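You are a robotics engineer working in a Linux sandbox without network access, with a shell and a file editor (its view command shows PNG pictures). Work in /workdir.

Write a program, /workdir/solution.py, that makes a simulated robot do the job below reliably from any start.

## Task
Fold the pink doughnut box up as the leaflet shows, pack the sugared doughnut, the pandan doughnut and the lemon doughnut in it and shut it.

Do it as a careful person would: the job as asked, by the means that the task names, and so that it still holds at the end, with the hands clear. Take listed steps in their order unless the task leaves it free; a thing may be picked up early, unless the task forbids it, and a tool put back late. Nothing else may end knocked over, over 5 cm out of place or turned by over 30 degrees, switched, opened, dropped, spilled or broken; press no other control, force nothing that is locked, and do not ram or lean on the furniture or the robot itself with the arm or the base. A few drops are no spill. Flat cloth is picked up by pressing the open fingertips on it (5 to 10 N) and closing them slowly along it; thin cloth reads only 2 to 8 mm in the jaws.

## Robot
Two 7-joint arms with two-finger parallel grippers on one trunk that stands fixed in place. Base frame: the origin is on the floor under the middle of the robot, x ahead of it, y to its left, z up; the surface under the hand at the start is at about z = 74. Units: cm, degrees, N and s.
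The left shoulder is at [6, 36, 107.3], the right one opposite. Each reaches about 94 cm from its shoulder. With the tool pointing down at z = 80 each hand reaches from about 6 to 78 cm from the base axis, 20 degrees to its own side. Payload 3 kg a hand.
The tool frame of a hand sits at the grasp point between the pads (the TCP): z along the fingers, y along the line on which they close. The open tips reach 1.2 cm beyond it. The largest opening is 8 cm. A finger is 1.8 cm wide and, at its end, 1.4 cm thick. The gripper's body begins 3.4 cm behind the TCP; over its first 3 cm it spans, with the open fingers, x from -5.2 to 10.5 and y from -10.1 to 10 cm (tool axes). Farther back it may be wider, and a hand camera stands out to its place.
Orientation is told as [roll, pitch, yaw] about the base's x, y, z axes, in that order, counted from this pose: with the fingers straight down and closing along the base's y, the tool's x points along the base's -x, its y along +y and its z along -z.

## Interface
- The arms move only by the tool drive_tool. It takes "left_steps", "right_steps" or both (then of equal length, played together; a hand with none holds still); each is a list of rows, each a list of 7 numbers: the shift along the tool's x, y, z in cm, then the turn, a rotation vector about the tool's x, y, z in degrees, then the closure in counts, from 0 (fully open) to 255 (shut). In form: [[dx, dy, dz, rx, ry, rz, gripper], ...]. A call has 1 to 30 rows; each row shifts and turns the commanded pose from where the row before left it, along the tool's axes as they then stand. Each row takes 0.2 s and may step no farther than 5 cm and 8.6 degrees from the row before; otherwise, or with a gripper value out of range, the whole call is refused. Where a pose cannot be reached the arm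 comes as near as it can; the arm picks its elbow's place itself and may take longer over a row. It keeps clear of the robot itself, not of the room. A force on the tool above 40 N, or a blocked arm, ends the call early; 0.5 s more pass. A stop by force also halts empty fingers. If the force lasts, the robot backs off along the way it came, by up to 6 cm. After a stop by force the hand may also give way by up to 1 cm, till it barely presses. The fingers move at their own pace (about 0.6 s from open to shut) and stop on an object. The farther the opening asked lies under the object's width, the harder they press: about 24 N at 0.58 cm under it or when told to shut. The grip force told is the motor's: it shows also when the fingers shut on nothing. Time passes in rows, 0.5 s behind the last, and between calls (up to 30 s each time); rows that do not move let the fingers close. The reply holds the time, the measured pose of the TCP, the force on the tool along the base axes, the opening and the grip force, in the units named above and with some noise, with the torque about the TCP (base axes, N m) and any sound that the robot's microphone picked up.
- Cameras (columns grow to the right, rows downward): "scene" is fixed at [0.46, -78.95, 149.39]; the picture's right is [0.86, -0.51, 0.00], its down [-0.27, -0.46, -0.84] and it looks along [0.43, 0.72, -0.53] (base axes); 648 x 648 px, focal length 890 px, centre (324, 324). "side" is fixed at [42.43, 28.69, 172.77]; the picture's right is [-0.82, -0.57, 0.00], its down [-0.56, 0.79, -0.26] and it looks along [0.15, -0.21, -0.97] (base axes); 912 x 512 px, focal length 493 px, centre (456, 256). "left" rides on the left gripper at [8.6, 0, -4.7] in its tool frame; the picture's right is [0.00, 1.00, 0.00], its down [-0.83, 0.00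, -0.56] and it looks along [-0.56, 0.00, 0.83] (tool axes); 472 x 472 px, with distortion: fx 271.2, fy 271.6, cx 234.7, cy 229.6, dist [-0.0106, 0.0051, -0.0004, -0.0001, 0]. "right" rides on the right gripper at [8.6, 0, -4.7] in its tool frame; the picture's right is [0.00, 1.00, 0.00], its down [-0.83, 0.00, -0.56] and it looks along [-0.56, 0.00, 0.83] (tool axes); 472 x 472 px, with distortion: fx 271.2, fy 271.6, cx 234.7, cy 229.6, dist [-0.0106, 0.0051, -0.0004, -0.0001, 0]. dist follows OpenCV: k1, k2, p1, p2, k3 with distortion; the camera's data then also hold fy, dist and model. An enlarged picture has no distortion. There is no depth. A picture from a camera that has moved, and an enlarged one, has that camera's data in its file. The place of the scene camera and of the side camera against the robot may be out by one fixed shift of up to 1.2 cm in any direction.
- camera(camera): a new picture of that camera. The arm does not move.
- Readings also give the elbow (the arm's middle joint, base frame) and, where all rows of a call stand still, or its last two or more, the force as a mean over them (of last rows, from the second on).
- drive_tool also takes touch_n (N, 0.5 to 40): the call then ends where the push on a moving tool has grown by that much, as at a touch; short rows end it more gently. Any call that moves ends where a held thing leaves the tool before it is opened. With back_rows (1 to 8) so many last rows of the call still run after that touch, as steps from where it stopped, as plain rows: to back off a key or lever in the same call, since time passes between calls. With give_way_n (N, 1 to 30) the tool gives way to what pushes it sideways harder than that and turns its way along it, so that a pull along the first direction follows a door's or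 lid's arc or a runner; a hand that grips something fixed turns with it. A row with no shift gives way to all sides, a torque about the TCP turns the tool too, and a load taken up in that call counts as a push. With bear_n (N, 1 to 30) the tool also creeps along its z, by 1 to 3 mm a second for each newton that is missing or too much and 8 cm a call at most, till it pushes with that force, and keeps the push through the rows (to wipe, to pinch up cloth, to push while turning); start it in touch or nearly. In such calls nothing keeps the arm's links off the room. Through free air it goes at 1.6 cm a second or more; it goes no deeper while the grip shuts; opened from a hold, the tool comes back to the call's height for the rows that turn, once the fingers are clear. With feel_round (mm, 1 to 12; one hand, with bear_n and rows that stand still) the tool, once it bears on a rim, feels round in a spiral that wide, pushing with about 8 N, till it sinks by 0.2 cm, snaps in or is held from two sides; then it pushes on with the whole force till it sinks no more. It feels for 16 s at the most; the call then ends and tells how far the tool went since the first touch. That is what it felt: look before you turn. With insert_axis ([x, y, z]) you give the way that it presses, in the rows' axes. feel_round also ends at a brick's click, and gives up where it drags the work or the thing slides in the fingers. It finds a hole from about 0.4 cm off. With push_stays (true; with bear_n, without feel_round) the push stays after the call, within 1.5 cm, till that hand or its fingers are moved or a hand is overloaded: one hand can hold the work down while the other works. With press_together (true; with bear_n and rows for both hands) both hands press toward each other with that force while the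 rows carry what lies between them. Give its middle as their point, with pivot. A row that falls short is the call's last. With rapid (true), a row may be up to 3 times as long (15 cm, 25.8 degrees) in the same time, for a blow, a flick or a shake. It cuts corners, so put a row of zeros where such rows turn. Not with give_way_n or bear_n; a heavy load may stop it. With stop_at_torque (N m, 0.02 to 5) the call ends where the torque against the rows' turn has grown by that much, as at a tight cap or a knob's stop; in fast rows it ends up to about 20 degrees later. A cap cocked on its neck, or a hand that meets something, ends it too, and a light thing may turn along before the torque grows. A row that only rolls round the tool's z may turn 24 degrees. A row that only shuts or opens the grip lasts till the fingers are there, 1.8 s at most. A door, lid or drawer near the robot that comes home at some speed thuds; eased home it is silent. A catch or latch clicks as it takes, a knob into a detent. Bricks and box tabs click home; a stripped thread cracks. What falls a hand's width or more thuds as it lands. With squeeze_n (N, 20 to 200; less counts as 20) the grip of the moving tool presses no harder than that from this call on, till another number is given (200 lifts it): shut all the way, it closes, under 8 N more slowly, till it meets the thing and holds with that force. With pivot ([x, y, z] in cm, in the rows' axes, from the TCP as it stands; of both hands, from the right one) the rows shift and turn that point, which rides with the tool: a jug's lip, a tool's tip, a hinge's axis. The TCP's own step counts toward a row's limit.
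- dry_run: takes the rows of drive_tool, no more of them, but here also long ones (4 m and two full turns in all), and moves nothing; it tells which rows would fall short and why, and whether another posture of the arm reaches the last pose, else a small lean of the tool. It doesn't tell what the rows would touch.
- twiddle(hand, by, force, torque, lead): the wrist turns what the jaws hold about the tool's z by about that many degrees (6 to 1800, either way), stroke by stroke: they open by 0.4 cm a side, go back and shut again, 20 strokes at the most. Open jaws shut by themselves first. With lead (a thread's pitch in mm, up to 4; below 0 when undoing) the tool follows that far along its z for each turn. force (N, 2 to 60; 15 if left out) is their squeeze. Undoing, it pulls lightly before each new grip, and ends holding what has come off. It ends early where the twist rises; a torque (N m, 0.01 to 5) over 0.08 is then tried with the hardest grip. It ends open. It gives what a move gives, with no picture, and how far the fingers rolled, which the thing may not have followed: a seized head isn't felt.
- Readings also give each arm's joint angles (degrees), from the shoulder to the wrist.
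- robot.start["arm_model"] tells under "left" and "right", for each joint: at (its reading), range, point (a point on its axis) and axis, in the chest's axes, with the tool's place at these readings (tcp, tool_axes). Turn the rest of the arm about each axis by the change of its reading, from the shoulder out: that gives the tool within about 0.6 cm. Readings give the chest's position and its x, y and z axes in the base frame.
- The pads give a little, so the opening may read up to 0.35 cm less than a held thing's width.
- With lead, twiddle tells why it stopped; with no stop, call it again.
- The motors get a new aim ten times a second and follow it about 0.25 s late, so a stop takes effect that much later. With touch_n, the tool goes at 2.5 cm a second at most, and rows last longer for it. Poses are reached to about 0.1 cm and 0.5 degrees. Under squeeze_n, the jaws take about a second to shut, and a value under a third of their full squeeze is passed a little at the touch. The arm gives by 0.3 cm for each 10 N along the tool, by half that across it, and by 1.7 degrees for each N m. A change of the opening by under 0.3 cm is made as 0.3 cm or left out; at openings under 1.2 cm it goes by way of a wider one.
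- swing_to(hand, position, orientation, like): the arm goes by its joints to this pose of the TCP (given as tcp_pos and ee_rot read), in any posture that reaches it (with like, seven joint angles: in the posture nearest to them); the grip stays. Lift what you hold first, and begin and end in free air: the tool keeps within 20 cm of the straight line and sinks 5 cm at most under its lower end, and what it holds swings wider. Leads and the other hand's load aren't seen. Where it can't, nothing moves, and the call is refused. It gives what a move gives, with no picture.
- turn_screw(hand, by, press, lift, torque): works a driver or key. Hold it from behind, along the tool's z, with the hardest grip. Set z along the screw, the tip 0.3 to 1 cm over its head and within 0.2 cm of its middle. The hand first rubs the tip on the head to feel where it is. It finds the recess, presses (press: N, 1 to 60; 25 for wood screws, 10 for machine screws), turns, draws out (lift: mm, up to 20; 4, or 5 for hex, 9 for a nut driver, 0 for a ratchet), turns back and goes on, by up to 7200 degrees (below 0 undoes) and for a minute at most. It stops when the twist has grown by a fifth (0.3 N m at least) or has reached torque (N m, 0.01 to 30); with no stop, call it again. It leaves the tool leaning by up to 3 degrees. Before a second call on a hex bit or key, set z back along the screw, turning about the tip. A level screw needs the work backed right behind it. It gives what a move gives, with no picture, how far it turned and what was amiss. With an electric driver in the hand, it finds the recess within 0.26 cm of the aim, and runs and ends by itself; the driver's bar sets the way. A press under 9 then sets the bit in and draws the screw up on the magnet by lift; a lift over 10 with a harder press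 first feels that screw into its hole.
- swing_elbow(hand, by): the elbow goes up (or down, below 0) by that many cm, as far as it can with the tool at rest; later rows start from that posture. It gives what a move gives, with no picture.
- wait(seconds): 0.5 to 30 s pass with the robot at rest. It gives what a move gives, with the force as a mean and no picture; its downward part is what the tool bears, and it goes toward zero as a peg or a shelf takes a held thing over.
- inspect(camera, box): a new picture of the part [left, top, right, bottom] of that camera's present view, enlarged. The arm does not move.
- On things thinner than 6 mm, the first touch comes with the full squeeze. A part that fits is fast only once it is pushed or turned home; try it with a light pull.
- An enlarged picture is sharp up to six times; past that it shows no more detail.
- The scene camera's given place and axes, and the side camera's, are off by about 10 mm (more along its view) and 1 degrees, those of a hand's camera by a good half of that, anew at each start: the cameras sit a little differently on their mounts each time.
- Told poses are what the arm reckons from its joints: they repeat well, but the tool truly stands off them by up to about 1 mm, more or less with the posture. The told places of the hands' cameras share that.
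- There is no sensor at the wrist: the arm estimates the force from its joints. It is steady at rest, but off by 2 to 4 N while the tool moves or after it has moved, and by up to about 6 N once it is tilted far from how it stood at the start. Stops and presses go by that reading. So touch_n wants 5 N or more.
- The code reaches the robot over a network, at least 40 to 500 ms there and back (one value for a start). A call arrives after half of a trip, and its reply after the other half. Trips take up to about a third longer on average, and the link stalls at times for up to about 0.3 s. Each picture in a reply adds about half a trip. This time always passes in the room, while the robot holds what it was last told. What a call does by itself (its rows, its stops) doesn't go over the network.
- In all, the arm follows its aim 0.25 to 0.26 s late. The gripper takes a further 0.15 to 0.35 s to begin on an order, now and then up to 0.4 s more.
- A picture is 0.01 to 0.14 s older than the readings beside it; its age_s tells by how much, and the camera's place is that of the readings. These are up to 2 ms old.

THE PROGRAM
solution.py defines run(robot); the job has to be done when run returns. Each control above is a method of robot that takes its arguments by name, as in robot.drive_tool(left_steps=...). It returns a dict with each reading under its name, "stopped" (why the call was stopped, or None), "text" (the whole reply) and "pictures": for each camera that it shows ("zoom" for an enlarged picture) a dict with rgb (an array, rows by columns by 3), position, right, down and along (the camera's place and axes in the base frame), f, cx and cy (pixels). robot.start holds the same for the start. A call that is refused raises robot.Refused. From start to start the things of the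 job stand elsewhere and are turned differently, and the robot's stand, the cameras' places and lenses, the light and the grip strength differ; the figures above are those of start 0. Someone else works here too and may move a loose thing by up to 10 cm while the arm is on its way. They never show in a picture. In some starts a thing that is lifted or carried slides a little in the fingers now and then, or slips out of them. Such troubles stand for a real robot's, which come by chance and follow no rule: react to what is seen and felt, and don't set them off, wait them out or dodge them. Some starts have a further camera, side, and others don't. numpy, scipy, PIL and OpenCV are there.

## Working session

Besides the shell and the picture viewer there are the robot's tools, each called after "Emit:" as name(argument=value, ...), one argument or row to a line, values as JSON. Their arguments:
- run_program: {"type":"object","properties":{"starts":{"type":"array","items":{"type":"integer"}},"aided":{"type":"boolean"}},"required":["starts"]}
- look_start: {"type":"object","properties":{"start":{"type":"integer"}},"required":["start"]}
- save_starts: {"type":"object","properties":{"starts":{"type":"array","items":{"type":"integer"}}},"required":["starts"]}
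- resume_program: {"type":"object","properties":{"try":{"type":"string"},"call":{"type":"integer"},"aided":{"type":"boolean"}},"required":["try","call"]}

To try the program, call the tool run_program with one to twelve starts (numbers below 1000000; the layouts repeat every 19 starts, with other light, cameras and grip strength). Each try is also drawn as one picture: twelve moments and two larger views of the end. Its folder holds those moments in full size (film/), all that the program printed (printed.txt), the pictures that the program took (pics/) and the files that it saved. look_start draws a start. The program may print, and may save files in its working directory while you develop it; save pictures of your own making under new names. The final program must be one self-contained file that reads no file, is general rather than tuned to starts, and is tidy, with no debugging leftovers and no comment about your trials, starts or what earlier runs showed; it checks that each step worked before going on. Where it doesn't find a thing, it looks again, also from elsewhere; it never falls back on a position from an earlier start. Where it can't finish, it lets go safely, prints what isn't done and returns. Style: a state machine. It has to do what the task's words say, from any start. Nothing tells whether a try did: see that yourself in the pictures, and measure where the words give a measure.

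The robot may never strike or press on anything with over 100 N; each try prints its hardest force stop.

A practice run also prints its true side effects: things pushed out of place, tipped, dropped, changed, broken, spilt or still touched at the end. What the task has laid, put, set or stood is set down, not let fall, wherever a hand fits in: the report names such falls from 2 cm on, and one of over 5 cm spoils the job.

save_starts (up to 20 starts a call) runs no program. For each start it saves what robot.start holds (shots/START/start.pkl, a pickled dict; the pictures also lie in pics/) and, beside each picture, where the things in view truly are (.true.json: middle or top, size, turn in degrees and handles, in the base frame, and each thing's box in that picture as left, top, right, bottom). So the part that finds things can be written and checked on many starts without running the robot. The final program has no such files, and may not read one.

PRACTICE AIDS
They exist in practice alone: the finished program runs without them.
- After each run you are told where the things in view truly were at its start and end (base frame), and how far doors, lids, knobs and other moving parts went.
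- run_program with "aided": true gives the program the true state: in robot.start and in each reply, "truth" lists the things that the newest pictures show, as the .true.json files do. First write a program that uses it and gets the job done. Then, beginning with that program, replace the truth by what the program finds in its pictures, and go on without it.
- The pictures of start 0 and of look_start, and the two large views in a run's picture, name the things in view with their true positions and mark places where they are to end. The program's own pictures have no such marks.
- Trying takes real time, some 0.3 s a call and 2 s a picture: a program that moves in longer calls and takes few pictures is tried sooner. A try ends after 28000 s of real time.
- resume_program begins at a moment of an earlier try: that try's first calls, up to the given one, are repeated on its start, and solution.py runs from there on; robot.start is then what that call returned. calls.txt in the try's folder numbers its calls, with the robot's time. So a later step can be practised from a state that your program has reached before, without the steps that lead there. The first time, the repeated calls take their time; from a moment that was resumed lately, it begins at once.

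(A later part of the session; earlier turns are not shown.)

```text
truly, parts that move: pink doughnut box left back ear turns from 90 (shut) to 0 (open) degrees: 0 at the start, -24 to 141.6 on the way, 89.5 at the end; pink doughnut box left lid wing turns from 90 (shut) to 0 (open) degrees: 0 at the start, -0.8 to 0.2 on the way, -0.7 at the end; pink doughnut box back wall turns from 90 (shut) to 0 (open) degrees: -0 at the start, -0 to 146.3 on the way, 87.9 at the end; pink doughnut box left outer wall turns from 90 (shut) to 0 (open) degrees: -0 at the start, -0 to 90.4 on the way, 89.6 at the end; pink doughnut box lid turns from 90 (shut) to 0 (open) degrees: -0 at the start, -0 to 17.2 on the way, 7.9 at the end; pink doughnut box left wall top turns from 90 (shut) to 0 (open) degrees: -0 at the start, -0 to 98.9 on the way, 89.6 at the end; pink doughnut box left inner wall turns from 90 (shut) to 0 (open) degrees: -0 at the start, -0 to 109.7 on the way, 89.8 at the end; pink doughnut box tuck flap turns from 90 (shut) to 0 (open) degrees: -0 at the start, -0 to 4.6 on the way, 0.5 at the end
raise_front: a pose is out of reach
side_wall right: a pose is out of reach
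side_wall right: a pose is out of reach
side_wall right: a pose is out of reach
Not done: side_wall right and all that comes after it.

start 126: the program ran to its end; ended at 754 s after 315 calls; force stops 1, the hardest at 40 N; side effects: none; picture: runs/073_start126/film.png
truly, at the start (base frame, cm): pink doughnut box middle [43.5, 17.6, 74.1], turned -135.0 degrees; sugared doughnut middle [46.6, -13.6, 76.3], turned -122.0 degrees; pink doughnut box inside top [43.8, 17.4, 74.3], turned -135.0 degrees; pandan doughnut middle [54.1, -18.4, 76.3], turned -122.0 degrees; lemon doughnut middle [61.5, -23.1, 76.3], turned -122.0 degrees; serving board middle [54.1, -18.4, 74.6], turned -122.0 degrees; pink doughnut box left back ear middle [58.9, 20.7, 74.1], turned to 0.0 degrees (shut 90.0, open 0.0); pink doughnut box left outer wall middle [53.4, 27.6, 74.1], turned to -0.0 degrees (shut 90.0, open 0.0); pink doughnut box left wall top middle [56.0, 30.2, 74.1], turned to 0.0 degrees (shut 90.0, open 0.0); pink doughnut box left inner wall middle [58.4, 32.7, 74.1], turned to 0.0 degrees (shut 90.0, open 0.0); pink doughnut box back wall middle [49.8, 11.3, 74.1], turned to -0.0 degrees (shut 90.0, open 0.0); pink doughnut box left lid wing middle [64.5, 13.7, 74.1], turned to 0.0 degrees (shut 90.0, open 0.0); pink doughnut box left front ear middle [46.4, 33.0, 74.1], turned to -0.0 degrees (shut 90.0, open 0.0); pink doughnut box lid middle [56.0, 5.2, 74.1], turned to -0.0 degrees (shut 90.0, open 0.0); pink doughnut box front wall middle [37.2, 23.9, 74.1], turned to 0.0 degrees (shut 90.0, open 0.0); pink doughnut box right lid wing middle [47.4, -3.4, 74.1], turned to 0.0 degrees (shut 90.0, open 0.0)
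truly, at the end (base frame, cm): pink doughnut box middle [50.9, 23.5, 74.1], turned -98.0 degrees; sugared doughnut middle [46.6, -13.6, 76.3], turned -122.0 degrees; pink doughnut box inside top [51.3, 23.4, 74.3], turned -98.0 degrees; pandan doughnut middle [54.1, -18.4, 76.3], turned -122.0 degrees; lemon doughnut middle [61.5, -23.1, 76.3], turned -122.0 degrees; pink doughnut box right lid wing middle [54.3, 10.8, 86.1], turned to 1.3 degrees (shut 90.0, open 0.0); pink doughnut box tuck flap middle [54.7, 23.0, 94.4], turned to 0.3 degrees (shut 90.0, open 0.0); pink doughnut box left lid wing middle [57.5, 34.8, 86.1], turned to -0.3 degrees (shut 90.0, open 0.0); pink doughnut box right inner wall middle [48.4, 4.0, 79.6], turned to 1.2 degrees (shut 90.0, open 0.0); pink doughnut box left wall top middle [52.3, 33.9, 80.7], turned to 81.3 degrees (shut 90.0, open 0.0); pink doughnut box right wall top middle [48.7, 6.8, 77.5], turned to 6.2 degrees (shut 90.0, open 0.0); pink doughnut box lid middle [55.9, 22.8, 86.1], turned to 9.5 degrees (shut 90.0, open 0.0); pink doughnut box left front ear middle [49.2, 34.3, 77.3], turned to 89.5 degrees (shut 90.0, open 0.0); pink doughnut box right front ear middle [46.5, 13.7, 77.3], turned to 95.8 degrees (shut 90.0, open 0.0); pink doughnut box left outer wall middle [52.4, 34.2, 77.4], turned to 89.6 degrees (shut 90.0, open 0.0); pink doughnut box left inner wall middle [52.3, 33.5, 77.6], turned to 98.0 degrees (shut 90.0, open 0.0)
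truly, parts that move: pink doughnut box left back ear turns from 90 (shut) to 0 (open) degrees: 0 at the start, -24.1 to 140.1 on the way, 89.5 at the end; pink doughnut box left outer wall turns from 90 (shut) to 0 (open) degrees: -0 at the start, -0 to 90.4 on the way, 89.6 at the end; pink doughnut box left wall top turns from 90 (shut) to 0 (open) degrees: 0 at the start, 0 to 98.5 on the way, 81.3 at the end; pink doughnut box left inner wall turns from 90 (shut) to 0 (open) degrees: 0 at the start, -0.1 to 112.5 on the way, 98 at the end; pink doughnut box back wall turns from 90 (shut) to 0 (open) degrees: -0 at the start, -0 to 146.3 on the way, 88.7 at the end; pink doughnut box left lid wing turns from 90 (shut) to 0 (open) degrees: 0 at the start, -0.3 to 0.2 on the way, -0.3 at the end; pink doughnut box left front ear turns from 90 (shut) to 0 (open) degrees: -0 at the start, -12.4 to 157.4 on the way, 89.5 at the end; pink doughnut box lid turns from 90 (shut) to 0 (open) degrees: -0 at the start, -0 to 26.3 on the way, 9.5 at the end
raise_front: the panel "front" stands at -1 degrees
side_wall right: a pose is out of reach
side_wall right: a pose is out of reach
side_wall right: a pose is out of reach
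Not done: side_wall right and all that comes after it.

start 127: the program ran to its end; ended at 967 s after 372 calls; force stops 0; side effects: none; picture: runs/073_start127/film.png
truly, at the start (base frame, cm): pink doughnut box middle [43.2, 23.1, 74.1], turned -99.0 degrees; sugared doughnut middle [35.0, -21.2, 76.3], turned -118.0 degrees; pink doughnut box inside top [43.6, 23.0, 74.3], turned -99.0 degrees; pandan doughnut middle [42.8, -25.2, 76.3], turned -118.0 degrees; lemon doughnut middle [50.6, -29.3, 76.3], turned -118.0 degrees; pink doughnut box lid middle [60.7, 20.2, 74.1], turned to -0.0 degrees (shut 90.0, open 0.0); pink doughnut box left lid wing middle [62.6, 32.2, 74.1], turned to 0.0 degrees (shut 90.0, open 0.0); pink doughnut box tuck flap middle [68.9, 18.9, 74.1], turned to -0.0 degrees (shut 90.0, open 0.0); serving board middle [42.8, -25.2, 74.6], turned -118.0 degrees; leaflet middle [87.6, 21.4, 87.3], turned -89.0 degrees; pink doughnut box back wall middle [52.0, 21.6, 74.1], turned to -0.0 degrees (shut 90.0, open 0.0); pink doughnut box left back ear middle [54.0, 34.5, 74.1], turned to 0.0 degrees (shut 90.0, open 0.0); pink doughnut box right lid wing middle [58.7, 8.3, 74.1], turned to 0.0 degrees (shut 90.0, open 0.0); pink doughnut box right back ear middle [49.8, 8.8, 74.1], turned to 0.0 degrees (shut 90.0, open 0.0); pink doughnut box left outer wall middle [45.5, 37.0, 74.1], turned to -0.0 degrees (shut 90.0, open 0.0); pink doughnut box left wall top middle [46.1, 40.5, 74.1], turned to 0.0 degrees (shut 90.0, open 0.0)
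truly, at the end (base frame, cm): pink doughnut box middle [50.3, 19.3, 74.1], turned -102.0 degrees; sugared doughnut middle [35.0, -21.2, 76.3], turned -118.0 degrees; pink doughnut box inside top [50.7, 19.2, 74.3], turned -102.0 degrees; pandan doughnut middle [42.8, -25.2, 76.3], turned -118.0 degrees; lemon doughnut middle [50.6, -29.3, 76.3], turned -118.0 degrees; pink doughnut box right lid wing middle [52.7, 6.4, 86.1], turned to 1.3 degrees (shut 90.0, open 0.0); pink doughnut box tuck flap middle [54.0, 18.5, 94.4], turned to 0.3 degrees (shut 90.0, open 0.0); pink doughnut box left lid wing middle [57.9, 30.1, 86.1], turned to -0.8 degrees (shut 90.0, open 0.0); pink doughnut box right inner wall middle [46.2, 0.2, 79.7], turned to 1.2 degrees (shut 90.0, open 0.0); pink doughnut box left wall top middle [52.5, 29.6, 80.7], turned to 82.9 degrees (shut 90.0, open 0.0); pink doughnut box right wall top middle [46.8, 2.9, 77.6], turned to 5.5 degrees (shut 90.0, open 0.0); pink doughnut box lid middle [55.3, 18.3, 86.1], turned to 10.6 degrees (shut 90.0, open 0.0); pink doughnut box left front ear middle [49.5, 30.3, 77.2], turned to 89.5 degrees (shut 90.0, open 0.0); pink doughnut box right front ear middle [45.1, 9.8, 77.2], turned to 90.9 degrees (shut 90.0, open 0.0); pink doughnut box right back ear middle [51.3, 8.0, 77.3], turned to 80.6 degrees (shut 90.0, open 0.0); pink doughnut box left outer wall middle [52.6, 29.9, 77.4], turned to 89.6 degrees (shut 90.0, open 0.0)
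truly, parts that move: pink doughnut box lid turns from 90 (shut) to 0 (open) degrees: -0 at the start, -0 to 34.8 on the way, 10.6 at the end; pink doughnut box left lid wing turns from 90 (shut) to 0 (open) degrees: 0 at the start, -1 to 0.2 on the way, -0.8 at the end; pink doughnut box tuck flap turns from 90 (shut) to 0 (open) degrees: -0 at the start, -0 to 4.9 on the way, 0.3 at the end; pink doughnut box back wall turns from 90 (shut) to 0 (open) degrees: -0 at the start, -0 to 144.5 on the way, 88 at the end; pink doughnut box left back ear turns from 90 (shut) to 0 (open) degrees: 0 at the start, -19.2 to 136.5 on the way, 89.5 at the end; pink doughnut box right lid wing turns from 90 (shut) to 0 (open) degrees: 0 at the start, 0 to 2.5 on the way, 1.3 at the end; pink doughnut box right back ear turns from 90 (shut) to 0 (open) degrees: 0 at the start, -19.2 to 134.3 on the way, 80.6 at the end; pink doughnut box left outer wall turns from 90 (shut) to 0 (open) degrees: -0 at the start, -0 to 90.4 on the way, 89.6 at the end
side_wall left: the panel "left outer" stands at 49 degrees
side_wall right: a pose is out of reach
side_wall right: a pose is out of reach
side_wall right: a pose is out of reach
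Not done: side_wall right and all that comes after it.

start 128: the program ran to its end; ended at 144 s after 101 calls; force stops 0; side effects: none; picture: runs/073_start128/film.png
truly, at the start (base frame, cm): pink doughnut box middle [47.8, 14.0, 74.1], turned -30.0 degrees; sugared doughnut middle [40.4, -28.7, 76.3], turned -26.0 degrees; pink doughnut box inside top [48.0, 14.4, 74.3], turned -30.0 degrees; pandan doughnut middle [44.3, -20.8, 76.3], turned -26.0 degrees; lemon doughnut middle [48.1, -12.9, 76.3], turned -26.0 degrees; serving board middle [44.3, -20.8, 74.6], turned -26.0 degrees; pink doughnut box back wall middle [52.3, 21.7, 74.1], turned to -0.0 degrees (shut 90.0, open 0.0); pink doughnut box front wall middle [43.3, 6.4, 74.1], turned to 0.0 degrees (shut 90.0, open 0.0); pink doughnut box right back ear middle [63.4, 15.0, 74.1], turned to 0.0 degrees (shut 90.0, open 0.0); pink doughnut box right outer wall middle [60.0, 6.9, 74.1], turned to -0.0 degrees (shut 90.0, open 0.0); pink doughnut box lid middle [56.7, 29.2, 74.1], turned to -0.0 degrees (shut 90.0, open 0.0); pink doughnut box left back ear middle [41.0, 28.2, 74.1], turned to 0.0 degrees (shut 90.0, open 0.0); pink doughnut box left outer wall middle [35.6, 21.1, 74.1], turned to -0.0 degrees (shut 90.0, open 0.0); pink doughnut box right wall top middle [63.1, 5.1, 74.1], turned to 0.0 degrees (shut 90.0, open 0.0); pink doughnut box right front ear middle [54.6, -0.1, 74.1], turned to -0.0 degrees (shut 90.0, open 0.0); pink doughnut box right lid wing middle [67.2, 23.1, 74.1], turned to 0.0 degrees (shut 90.0, open 0.0)
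truly, at the end (base frame, cm): pink doughnut box middle [48.0, 14.8, 74.2], turned -28.0 degrees; sugared doughnut middle [40.4, -28.7, 76.3], turned -26.0 degrees; pink doughnut box inside top [48.2, 15.2, 74.3], turned -28.0 degrees; pandan doughnut middle [44.3, -20.8, 76.3], turned -26.0 degrees; lemon doughnut middle [48.1, -12.9, 76.3], turned -26.0 degrees; pink doughnut box left lid wing middle [45.7, 36.1, 74.2], turned to 0.1 degrees (shut 90.0, open 0.0); pink doughnut box left back ear middle [40.7, 28.7, 74.2], turned to 0.1 degrees (shut 90.0, open 0.0); pink doughnut box lid middle [56.4, 30.3, 74.2], turned to 0.1 degrees (shut 90.0, open 0.0); pink doughnut box left outer wall middle [35.6, 21.5, 74.1], turned to -0.0 degrees (shut 90.0, open 0.0); pink doughnut box left wall top middle [32.4, 23.2, 74.1], turned to 0.0 degrees (shut 90.0, open 0.0); serving board middle [44.3, -20.8, 74.6], turned -26.0 degrees; pink doughnut box front wall middle [43.8, 7.0, 74.2], turned to 1.0 degrees (shut 90.0, open 0.0); pink doughnut box back wall middle [52.2, 22.7, 74.1], turned to -0.0 degrees (shut 90.0, open 0.0); pink doughnut box left inner wall middle [29.3, 24.9, 74.2], turned to 0.0 degrees (shut 90.0, open 0.0); pink doughnut box right front ear middle [55.3, 0.9, 74.2], turned to -0.0 degrees (shut 90.0, open 0.0); pink doughnut box tuck flap middle [60.4, 37.7, 74.2], turned to -0.0 degrees (shut 90.0, open 0.0)
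truly, parts that move: pink doughnut box back wall turns from 90 (shut) to 0 (open) degrees: -0 at the start, -0 to -0 on the way, -0 at the end; pink doughnut box front wall turns from 90 (shut) to 0 (open) degrees: 0 at the start, 0 to 4.5 on the way, 1 at the end; pink doughnut box right back ear turns from 90 (shut) to 0 (open) degrees: 0 at the start, 0 to 0.1 on the way, 0.1 at the end; pink doughnut box right outer wall turns from 90 (shut) to 0 (open) degrees: -0 at the start, -0 to -0 on the way, 0 at the end; pink doughnut box lid turns from 90 (shut) to 0 (open) degrees: -0 at the start, -0 to 0.1 on the way, 0.1 at the end; pink doughnut box left back ear turns from 90 (shut) to 0 (open) degrees: 0 at the start, 0 to 0.1 on the way, 0.1 at the end; pink doughnut box left outer wall turns from 90 (shut) to 0 (open) degrees: -0 at the start, -0 to -0 on the way, -0 at the end; pink doughnut box right wall top turns from 90 (shut) to 0 (open) degrees: 0 at the start, 0 to 0 on the way, -0 at the end
raise_front: a pose is out of reach
raise_front: a pose is out of reach
raise_front: a pose is out of reach
Not done: raise_front and all that comes after it.

start 129: the program ran to its end; ended at 1076 s after 470 calls; force stops 1, the hardest at 40 N; side effects: none; picture: runs/073_start129/film.png
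truly, at the start (base frame, cm): pink doughnut box middle [48.1, 13.5, 74.1], turned -71.0 degrees; sugared doughnut middle [54.5, -24.4, 76.3], turned -102.0 degrees; pink doughnut box inside top [48.5, 13.7, 74.3], turned -71.0 degrees; pandan doughnut middle [63.1, -26.2, 76.3], turned -102.0 degrees; lemon doughnut middle [71.7, -28.0, 76.3], turned -102.0 degrees; pink doughnut box back wall middle [56.5, 16.5, 74.1], turned to -0.0 degrees (shut 90.0, open 0.0); pink doughnut box lid middle [64.8, 19.3, 74.1], turned to -0.0 degrees (shut 90.0, open 0.0); pink doughnut box right back ear middle [60.7, 4.1, 74.1], turned to 0.0 degrees (shut 90.0, open 0.0); pink doughnut box left back ear middle [52.1, 28.7, 74.1], turned to 0.0 degrees (shut 90.0, open 0.0); pink doughnut box right lid wing middle [68.8, 7.9, 74.1], turned to 0.0 degrees (shut 90.0, open 0.0); pink doughnut box left lid wing middle [60.8, 30.8, 74.1], turned to 0.0 degrees (shut 90.0, open 0.0); pink doughnut box tuck flap middle [72.7, 22.1, 74.1], turned to -0.0 degrees (shut 90.0, open 0.0); pink doughnut box right outer wall middle [52.7, 0.2, 74.1], turned to -0.0 degrees (shut 90.0, open 0.0); pink doughnut box left outer wall middle [43.5, 26.8, 74.1], turned to -0.0 degrees (shut 90.0, open 0.0); pink doughnut box front wall middle [39.7, 10.6, 74.1], turned to 0.0 degrees (shut 90.0, open 0.0); pink doughnut box right wall top middle [53.9, -3.2, 74.1], turned to 0.0 degrees (shut 90.0, open 0.0)
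truly, at the end (base frame, cm): pink doughnut box middle [48.0, 18.0, 74.1], turned -94.0 degrees; sugared doughnut middle [54.5, -24.4, 76.3], turned -102.0 degrees; pink doughnut box inside top [48.4, 18.0, 74.3], turned -94.0 degrees; pandan doughnut middle [63.1, -26.2, 76.3], turned -102.0 degrees; lemon doughnut middle [71.7, -28.0, 76.3], turned -102.0 degrees; pink doughnut box right lid wing middle [51.7, 5.6, 86.0], turned to 1.5 degrees (shut 90.0, open 0.0); pink doughnut box tuck flap middle [50.9, 17.8, 94.2], turned to 0.3 degrees (shut 90.0, open 0.0); pink doughnut box left lid wing middle [53.5, 29.7, 86.1], turned to -1.4 degrees (shut 90.0, open 0.0); pink doughnut box left inner wall middle [48.8, 29.6, 80.7], turned to 61.7 degrees (shut 90.0, open 0.0); pink doughnut box left wall top middle [49.1, 32.8, 79.6], turned to 52.3 degrees (shut 90.0, open 0.0); pink doughnut box lid middle [52.6, 17.7, 86.0], turned to 12.7 degrees (shut 90.0, open 0.0); pink doughnut box left front ear middle [45.3, 28.9, 77.5], turned to 85.6 degrees (shut 90.0, open 0.0); pink doughnut box right front ear middle [43.8, 7.8, 77.5], turned to 90.2 degrees (shut 90.0, open 0.0); pink doughnut box left outer wall middle [48.9, 30.8, 76.7], turned to 51.3 degrees (shut 90.0, open 0.0); pink doughnut box right back ear middle [50.5, 6.6, 77.3], turned to 73.2 degrees (shut 90.0, open 0.0); pink doughnut box left back ear middle [52.0, 28.4, 77.3], turned to 86.1 degrees (shut 90.0, open 0.0)
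truly, parts that move: pink doughnut box back wall turns from 90 (shut) to 0 (open) degrees: -0 at the start, -0 to 146.6 on the way, 90.3 at the end; pink doughnut box lid turns from 90 (shut) to 0 (open) degrees: -0 at the start, -0 to 25.6 on the way, 12.7 at the end; pink doughnut box right back ear turns from 90 (shut) to 0 (open) degrees: 0 at the start, -25.1 to 125.6 on the way, 73.2 at the end; pink doughnut box left back ear turns from 90 (shut) to 0 (open) degrees: 0 at the start, -25.1 to 138.1 on the way, 86.1 at the end; pink doughnut box right lid wing turns from 90 (shut) to 0 (open) degrees: 0 at the start, 0 to 4.1 on the way, 1.5 at the end; pink doughnut box left lid wing turns from 90 (shut) to 0 (open) degrees: 0 at the start, -3.2 to 0.2 on the way, -1.4 at the end; pink doughnut box tuck flap turns from 90 (shut) to 0 (open) degrees: -0 at the start, -0 to 4.5 on the way, 0.3 at the end; pink doughnut box right outer wall turns from 90 (shut) to 0 (open) degrees: -0 at the start, -2.1 to 0.5 on the way, 0.2 at the end
raise_front: the panel "front" stands at 0 degrees
side_wall left: the tabs have not clicked into their slots
side_wall left: the panel "left outer" stands at 50 degrees
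side_wall left: the panel "left outer" stands at 50 degrees
Not done: side_wall left and all that comes after it.
```

```bash
cd /workdir && ls && wc -l src/*.py && cat src/job.py
```

```text
__pycache__
build.sh
c4.py
clear.py
fake.py
lg
lib0.py
lib1.py
mont.py
ortho.py
pics
rect.py
runs
shotlib.py
shots
solution.py
src
src_068
src_071
src_072
src_072b
src_old
start0
t5.py
v
vt.py
w
   25 src/aided.py
  202 src/core.py
   79 src/dev.py
   29 src/exp.py
  342 src/eyes.py
  435 src/job.py
  393 src/moves.py
  330 src/steps.py
 1835 total


# ---------------------------------------------------------------- the job
# What has to stay off the serving board in each place: (half length, front, back) in the box's frame.
FLAT_ZONE = ((25.5, -7, 7), (16.5, -8, 29))
FLAP_ZONE = ((27.5, -8.5, 8.5),)
BOX_ZONE = ((15, -6, 12),)
ATTEMPTS = 5
Place = namedtuple('Place', 'x y z lean')    # for a doughnut in the box: where the TCP lets go, and how the hand leans
PLACES = (Place(0, 1.6, 3.85, 8), Place(-4.15, -1.9, 3.7, 0), Place(4.15, -1.9, 3.7, 0))


def clearance(box, zone, points):
    x, y, _ = box.local(points).T
    return min(np.hypot(np.maximum(abs(x) - half, 0), y - np.clip(y, front, back)).min() for half, front, back in zone)


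def apart(a, b):
    """How far the card of a box moves between two frames."""
    return np.linalg.norm(a.o - b.o) + abs(wrap(a.yaw - b.yaw)) / 4


class Job:
    """The state machine. A state acts, looks at what came of it and names the next state, or raises Trouble."""

    def __init__(self, robot):
        self.robot, self.H = robot, Hands(robot)
        self.eyes = Eyes(robot, self.H)
        self.grip, self.moving, self.failures = None, (), Counter()

    @property
    def box(self):
        return self.eyes.box

    def run(self, state=('survey',)):
        while state:
            try:
                if self.failures[state]:
                    self.recover()
                state = getattr(self, state[0])(*state[1:])
            except (Trouble, self.robot.Refused) as trouble:
                self.failures[state] += 1
                print(f'{" ".join(state)}: {trouble}')
                if self.failures[state] >= ATTEMPTS:
                    return self.give_up(state)
        print('The box is folded, packed and shut.')

    def recover(self):
        """Clears the hands away and sees how things stand, if need be from elsewhere."""
        self.withdraw()
        if self.box:
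            try:
                self.eyes.look(*self.moving)
            except Trouble:
                self.overview(0)
                self.eyes.look(*self.moving)
                self.post(*SIDE)

    def give_up(self, state):
        try:
            self.withdraw()
        except (Trouble, self.robot.Refused) as trouble:
            print(f'The hands are not clear: {trouble}')
        print(f'Not done: {" ".join(state)} and all that comes after it.')

    # ------------------------------------------------------------ hands to and from the box
    def lookout(self, hand):
        """High over that end of the box and a little in front of it, with the camera looking along it."""
        return End(Frame(self.box.o, -90), hand).pose([21, -np.clip(self.box.o[0] - 37, 0, 6), 35], -25, width=8)

    def overview(self, y):
        self.H.move({h: [Pose(np.array([33, 10 + y - 18 * SIDE[h], TABLE + 38]), DOWNWARD, 8)] for h in SIDE})

    def post(self, *hands):
        """Sends free hands up to their lookouts."""
        H = self.H
        H.move({h: [Pose(np.r_[H.aim[h].p[:2], max(H.aim[h].p[2], TABLE + 28)], H.aim[h].R), self.lookout(h)]
                for h in hands})
        for hand in hands:
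            H.settle(hand)

    def let_go(self):
        H, hand, self.grip = self.H, self.grip[1], None
        H.go(hand, H.shifted(hand, 0, max(3.5, H.width(hand))))
        H.go(hand, H.shifted(hand, -7.5 * H.aim[hand].R[:, 2]))
        return hand

    def release(self):
        if self.grip:
            self.post(self.let_go())

    def withdraw(self):
        """Takes both hands away from wherever they are; one that is hemmed in gets a second turn."""
        H, waiting = self.H, sorted(SIDE, key=lambda h: bool(self.grip) and h == self.grip[1])
        self.grip = None
        for hand in waiting:
            pinching = .1 < H.width(hand) < 2 and H.reply[hand + '_grip_force'] > 5
            if self.box and H.aim[hand].p[2] < TABLE + 27:
                with suppress(Trouble):
                    H.go(hand, H.shifted(hand, 0, 3.5 if pinching else None))
                    H.go(hand, H.shifted(hand, -8 * H.aim[hand].R[:, 2]), step=2)
        for hand in 2 * waiting if self.box else ():
            with suppress(Trouble):
                out = H.aim[hand].p[:2] - [0, 6 * SIDE[hand]] - SHOULDER[hand]
                spot = SHOULDER[hand] + unit(out) * np.clip(np.linalg.norm(out), 35, 70)
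                H.go(hand, Pose(np.r_[spot, max(H.aim[hand].p[2], TABLE + 28)], H.aim[hand].R), self.lookout(hand))
                H.settle(hand)
                waiting = [h for h in waiting if h != hand]
            if not waiting:
                break

    def approach(self, hand, way):
        """Brings a hand near along way(box), and again if the box has been moved in the meantime."""
        for _ in range(4):
            box, (high, *lower) = self.box, way(self.box)
            self.H.go(hand, high)
            self.H.settle(hand)
            self.H.go(hand, *lower)
            self.eyes.look()
            if apart(box, self.box) < 1.2:
                return
            self.post(hand)
        raise Trouble('the box does not stay in its place')

    def hold(self, kind, hand):
        """Has the other hand hold the box, in one of four ways, for work at this hand's end."""
        H, holder = self.H, OTHER[hand]
        if self.grip != (kind, holder):
            self.release()
            if kind == 'rim':
                self.approach(holder, lambda box: [rim_press(End(box, hand), z) for z in (16, 3)])
                H.press(holder, rim_press(End(self.box, hand)), 22)
            elif kind == 'side':
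                self.approach(holder, lambda box: [side_grip(End(box, hand), *yz, 4.5) for yz in ((-10, 19), (-6, 5))])
                pinch_side(H, End(self.box, hand))
            else:
                y = -11 if self.eyes.angles['back'] > 30 else -7.5
                self.approach(holder, lambda box: [front_grip(End(box, hand), kind == 'front', *yz, 7)
                                                   for yz in ((y, 22), (y, 12), (-7.5, 6))])
                pinch_front(H, End(self.box, hand), kind == 'front')
                self.eyes.angles['front'] = 90
            self.grip = kind, holder
            self.eyes.look()
        return End(self.box, hand)

    def tow(self, x, y, yaw, zone):
        """Tows the box by its front wall to the first place left of (x, y) that it can reach clear of the board."""
        self.release()
        self.find_doughnuts()
        start, doughnuts = self.box, list(self.eyes.doughnuts.values())
        needed = min(7.7, clearance(start, zone, doughnuts) - .2)
        yaw = start.yaw + wrap(yaw - start.yaw)
        for y in np.arange(y, y + 30, .5):
            goal, turn = Frame([x, y, TABLE], yaw), Frame([min(x, start.o[0]), y, TABLE], start.yaw)
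            passed = [Frame(a.o + k * (b.o - a.o), a.yaw + k * (b.yaw - a.yaw))
                      for a, b in ((start, turn), (turn, goal)) for k in np.linspace(0, 1, 15)]
            if clearance(goal, zone, doughnuts) > 7.7 and all(clearance(f, zone, doughnuts) > needed for f in passed):
                break
        if apart(start, goal) > 3:
            cramped = min(np.hypot(*(f.world([5, -8, 0])[:2] - SHOULDER['left'])) for f in (start, goal)) < 29
            idle = 'left' if cramped else 'right'
            aside, grips = self.lookout(idle), [f.world([5, -8, 0])[1] * SIDE[idle] for f in (start, turn, goal)]
            aside.p[1] = SIDE[idle] * (min(grips) - 20)
            self.H.go(idle, aside)
            E = self.hold('tow', idle)
            self.H.go(E.other, *[front_grip(End(f, E.hand), False) for f in (turn, goal)], step=1.5, turn=5)
            self.eyes.box = goal
            self.release()
            self.eyes.look()
            if apart(self.box, goal) > 3:
                raise Trouble('the box has not come along')

    def verify(self, least, **expected):
        """Looks at the panels that were just folded."""
        self.eyes.expect(**expected)
        self.eyes.look(*expected)
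        for panel in expected:
            if self.eyes.angles[panel] < least:
                raise Trouble(f'the panel "{panel}" stands at {self.eyes.angles[panel]:.0f} degrees')

    # ------------------------------------------------------------ doughnuts
    def hover(self, x, y, height):
        H = self.H
        H.go('right', raised(H.aim['right'], max(0, TABLE + 26 - H.aim['right'].p[2])),
             Pose(np.array([np.clip(x, 36, 62), min(y, 18), TABLE + height]), DOWNWARD, 7.5))
        H.settle('right')

    def find_doughnuts(self):
        """Looks over the table on the right till all three doughnuts are in one picture."""
        first = np.mean(list(self.eyes.doughnuts.values()) or [[50, -12, 0]], axis=0)[:2] - [10, 0]
        for x, y in (first, (33, -8), (46, -20), (46, 0), (33, -26), (56, -12)):
            self.hover(x, min(y, self.H.aim['left'].p[1] - 32), 36)
            if self.eyes.find_doughnuts():
                return self.post('right')
        raise Trouble('the three doughnuts are not to be seen')

    def seek(self, name):
        """Looks for a doughnut from over its last place, then from farther round."""
        last, box = self.eyes.doughnuts[name][:2], self.box.o[:2]
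        for x, y in (last - [8, 0], box - [6, 8], box - [8, 22], last - [14, 12], last - [-2, 12], box - [16, 0]):
            self.hover(x, y, 28)
            if any(self.eyes.find_doughnut(name, hand) for hand in ('right', 'left')):
                return
        raise Trouble(f'the {name} doughnut is nowhere to be seen')

    def free_place(self):
        """The first place in the box that no doughnut lies on."""
        inside = [self.box.local(p) for name, p in self.eyes.doughnuts.items() if self.eyes.packed(name)]
        return max(PLACES, key=lambda place: min([4.6] + [np.hypot(*(p[:2] - place[:2])) for p in inside]))

    def grip_bearing(self, name):
        """The hand's turn that keeps its fingers off the other doughnuts and its body off the box."""
        spot, others = self.eyes.doughnuts[name], [p for n, p in self.eyes.doughnuts.items() if n != name]

        def room(turn):
            across = np.outer([-1, 1], [-sin(turn), cos(turn), 0])
            fingers = min(np.hypot(*(spot + 4.5 * a - p)[:2]) for a in across for p in others) - 3.4
            return min(.5, fingers, clearance(self.box, ((11, -6, 12),), spot + 10 * across) - 3)
        return max((0, 20, -20, 40, -40, 60, -60, 80), key=room) - 90

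    def take(self, name, lean):
        H, eyes = self.H, self.eyes

        def over(height):
            return Frame(eyes.doughnuts[name], bearing).pose([0, 0, height], -90, lean)
        for height in (12, 6):
            for _ in range(3):
                spot, bearing = eyes.doughnuts[name], self.grip_bearing(name)
                H.go('right', over(height))
                if not eyes.find_doughnut(name, 'right'):
                    raise Trouble(f'the {name} doughnut is no longer in its place')
                if np.linalg.norm(eyes.doughnuts[name] - spot) < 2:
                    break
        H.go('right', over(4), over(.8), step=2)
        grip_doughnut(H, over(.8))
        H.go('right', over(5), step=1.5)

    def put(self, name, place):
        H, eyes = self.H, self.eyes
        x, y, z, lean = place

        def over(y, z, width=None, x=x):
            return self.box.pose([x, y, z], -90, lean, width=width)

        def carry(*poses, step):
            H.go('right', *poses, step=step)
            if not holds_doughnut(H):
                raise Trouble(f'the {name} doughnut has slipped out of the fingers')
        carry(over(-4, 7.5, x=23), step=2.5)
        eyes.look()
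        carry(over(-4, 11.5, x=22), over(-4, 11.5), step=2.5)
        eyes.look()
        front = min(y, -.5)
        H.go('right', over(front, 11), over(front, z + 2), over(min(y, .5), z + .5), over(y, z), step=1)
        H.go('right', *[over(y, z, 5.8)] * 3)
        eyes.doughnuts[name] = self.box.world([x, y, 1.35])
        H.go('right', over(min(y, .5), z + 1), over(front, z + 4), over(front, 14, 7.5), step=2)
        H.go('right', self.box.pose([x + 6, -4, 26], -90, width=8))
        if not eyes.find_doughnut(name, 'left') or not eyes.packed(name):
            raise Trouble(f'the {name} doughnut is not in the box')

    # ------------------------------------------------------------ the states
    def survey(self):
        H, eyes = self.H, self.eyes
        for y in (0, 14, -14):
            self.overview(y)
            views = eyes.views()
            if eyes.find_blank(views):
                break
        else:
            raise Trouble('the flat box is nowhere to be seen')
        middle = Frame(self.box.world([0, 5, 0]), -90)
        H.move({h: [End(middle, h).pose([16, -8, 25], -45)] for h in SIDE})
        views += eyes.views()
        self.post(*SIDE)
        views += eyes.views()
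        if len(views) < 5 or not eyes.find_blank(views):
            raise Trouble('the pictures of the flat box do not agree')
        self.find_doughnuts()
        eyes.far = free_depth(views, eyes.state(), eyes.doughnuts.values())
        return 'raise_front',

    def at_front(self, x, y, bearing):
        """One hand presses on the blank while the other comes round to its front wall.
        Gives that hand, the wall's hinge and the way that the hand came."""
        hand = 'right' if np.hypot(*(self.box.world([0, -20, 0])[:2] - SHOULDER['right'])) < 78 else 'left'
        k = SIDE[hand]
        self.approach(OTHER[hand], lambda box: [presser(box, -k * x, y, 90 + k * bearing, z) for z in (20, 4)])
        self.H.press(OTHER[hand], presser(self.box, -k * x, y, 90 + k * bearing), 24)
        hinge = self.box.child(3 * k, -5.65, -90)
        aside = Frame(self.box.world([0, -14, 0]), np.clip(self.box.yaw, -120, -60))
        way = [Pose(aside.world(p), hinge.pose([0, 0, 0], 0).R, 0) for p in ([24 * k, 2, 22], [14 * k, -2, 11])]
        self.H.go(hand, *way)
        return hand, hinge, way

    def raise_front(self):
        self.moving = 'front',
        if self.eyes.angles['front'] < 12:
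            hand, hinge, way = self.at_front(0, 7, 90)
            lift_front(self.H, hand, hinge)
            self.H.go(hand, *way[::-1])
            self.post(*SIDE)
            self.verify(12, front=25)
        return 'front_wall',

    def front_wall(self):
        hand, hinge, way = self.at_front(4, 9.5, 45)
        crease_front(self.H, hand, hinge, int(np.clip(self.eyes.angles['front'] - 5, 15, 60)))
        self.H.go(hand, *way[::-1])
        self.post(*SIDE)
        self.verify(80, front=87)
        return 'turn_blank',

    def turn_blank(self):
        self.tow(np.clip(self.eyes.far - 41, 37, 52), 16, -45, FLAT_ZONE)
        return 'back_wall',

    def back_wall(self):
        H, self.moving = self.H, ('back', 'lid')
        self.approach('right', lambda box: [presser(box, 20, 0, 0, z) for z in (22, 4)])
        H.press('right', presser(self.box, 20, 0, 0), 20)
        fold_back(H, self.box, self.eyes.angles['back'])
        self.post(*SIDE)
        self.eyes.expect(lid=4, tuck=0, **{f'{hand} {panel}': angle for hand in SIDE
                                           for panel, angle in (('front ear', -3), ('back ear', -10), ('wing', 0))})
        self.verify(76, back=86)
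        return 'square_blank',

    def square_blank(self):
        self.tow(np.clip(self.eyes.far - 25, 47, 51), 20, -90, FLAP_ZONE)
        return 'ears', 'right'

    def ears(self, hand):
        self.moving = hand + ' front ear', hand + ' back ear'
        E, angles = self.hold('front', hand), self.eyes.angles
        if angles[hand + ' front ear'] < 65:
            fold_front_ear(self.H, E)
        if angles[hand + ' back ear'] < 65:
            fold_back_ear(self.H, E)
        self.post(hand)
        self.verify(65, **{hand + ' front ear': 88, hand + ' back ear': 85})
        return ('ears', 'left') if hand == 'right' else ('raise_flap', 'left')

    def raise_flap(self, hand):
        self.moving = hand + ' outer',
        if self.eyes.angles[hand + ' outer'] < 22:
            lift_flap(self.H, self.hold('front', hand))
            self.post(hand)
            self.verify(22, **{hand + ' outer': 35})
        return 'side_wall', hand

    def side_wall(self, hand):
        H, E, angles = self.H, self.hold('front', hand), self.eyes.angles
        outer, top, inner = (f'{hand} {panel}' for panel in ('outer', 'top', 'inner'))
        heard, rolled = H.heard, angles[top] + angles[inner] > 45
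        self.moving = (outer,) if rolled else (outer, top, inner)
        if rolled:
            stand_rolled_flap(H, E, angles[outer])
        else:
            if angles['back'] + angles['lid'] > (86 if hand == 'right' else 92):
                tip_lid(H, E)
                angles['lid'] = -8
            stand_flap(H, E)
        if hand == 'left':
            self.let_go()
            prop_back(H, E, angles['back'], angles['lid'])
        if not rolled:
            roll_flap(H, E)
        self.eyes.lock(**{top: 90, inner: 90})
        self.moving = outer,
        for _ in range(3):
            work_wall(H, E, CLAMP)
            if H.width(hand) < 1.3:
                push_home(H, E)
            if H.heard == heard:
                work_wall(H, E, EASE)
            if H.heard > heard:
                break
        leave_wall(H, E) if H.heard > heard else unroll_flap(H, E)
        if not self.grip:
            leave_back(H, E)
        self.post(*([hand] if self.grip else SIDE))
        if H.heard > heard:
            angles.update(front=90, back=90)
        self.verify(78, **{outer: 90})
        if H.heard == heard and self.failures['side_wall', hand] < 2:
            raise Trouble('the tabs have not clicked into their slots')
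        self.eyes.lock(front=90, back=90, **{outer: 90, hand + ' front ear': 90, hand + ' back ear': 90})
        return ('raise_flap', 'right') if hand == 'left' else ('bring_near',)

    def bring_near(self):
        if self.box.o[1] > 24:
            self.tow(np.clip(self.eyes.far - 25, 47, 50), 20, -90, BOX_ZONE)
        return 'wing', 'right'

    def wing(self, hand):
        self.moving = hand + ' wing',
        fold_wing(self.H, self.hold('front' if hand == 'right' else 'side', hand), self.eyes.angles['lid'])
        self.post(hand)
        self.verify(84, **{hand + ' wing': 92})
        return ('wing', 'left') if hand == 'right' else ('tuck',)

    def tuck(self):
        angles, self.moving = self.eyes.angles, ('lid', 'tuck')
        fold_tuck(self.H, self.hold('side', 'left'), angles['lid'], angles['tuck'])
        self.post('left')
        angles.update(lid=-38, tuck=77)
        self.release()
        self.eyes.look('lid', 'tuck')
        if angles['tuck'] < 62 or angles['lid'] > -24:
            raise Trouble('the tuck flap is not creased or the lid is not wide open')
        return 'pack', DOUGHNUTS[0]

    def pack(self, name):
        self.seek(name)
        if not self.eyes.packed(name):
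            place = self.free_place()
            self.take(name, place.lean)
            self.put(name, place)
        return ('shut',) if name == DOUGHNUTS[-1] else ('pack', DOUGHNUTS[DOUGHNUTS.index(name) + 1])

    def shut(self):
        self.post('right')
        self.eyes.look('lid', 'tuck')
        angles = self.eyes.angles
        shut_lid(self.H, self.hold('rim', 'left'), angles['lid'], angles['tuck'])
        self.post('left')
        self.eyes.expect(lid=90, tuck=90)
        self.release()
        self.H.wait(20)
        self.verify(80, lid=90)


def run(robot):
    Job(robot).run()
```

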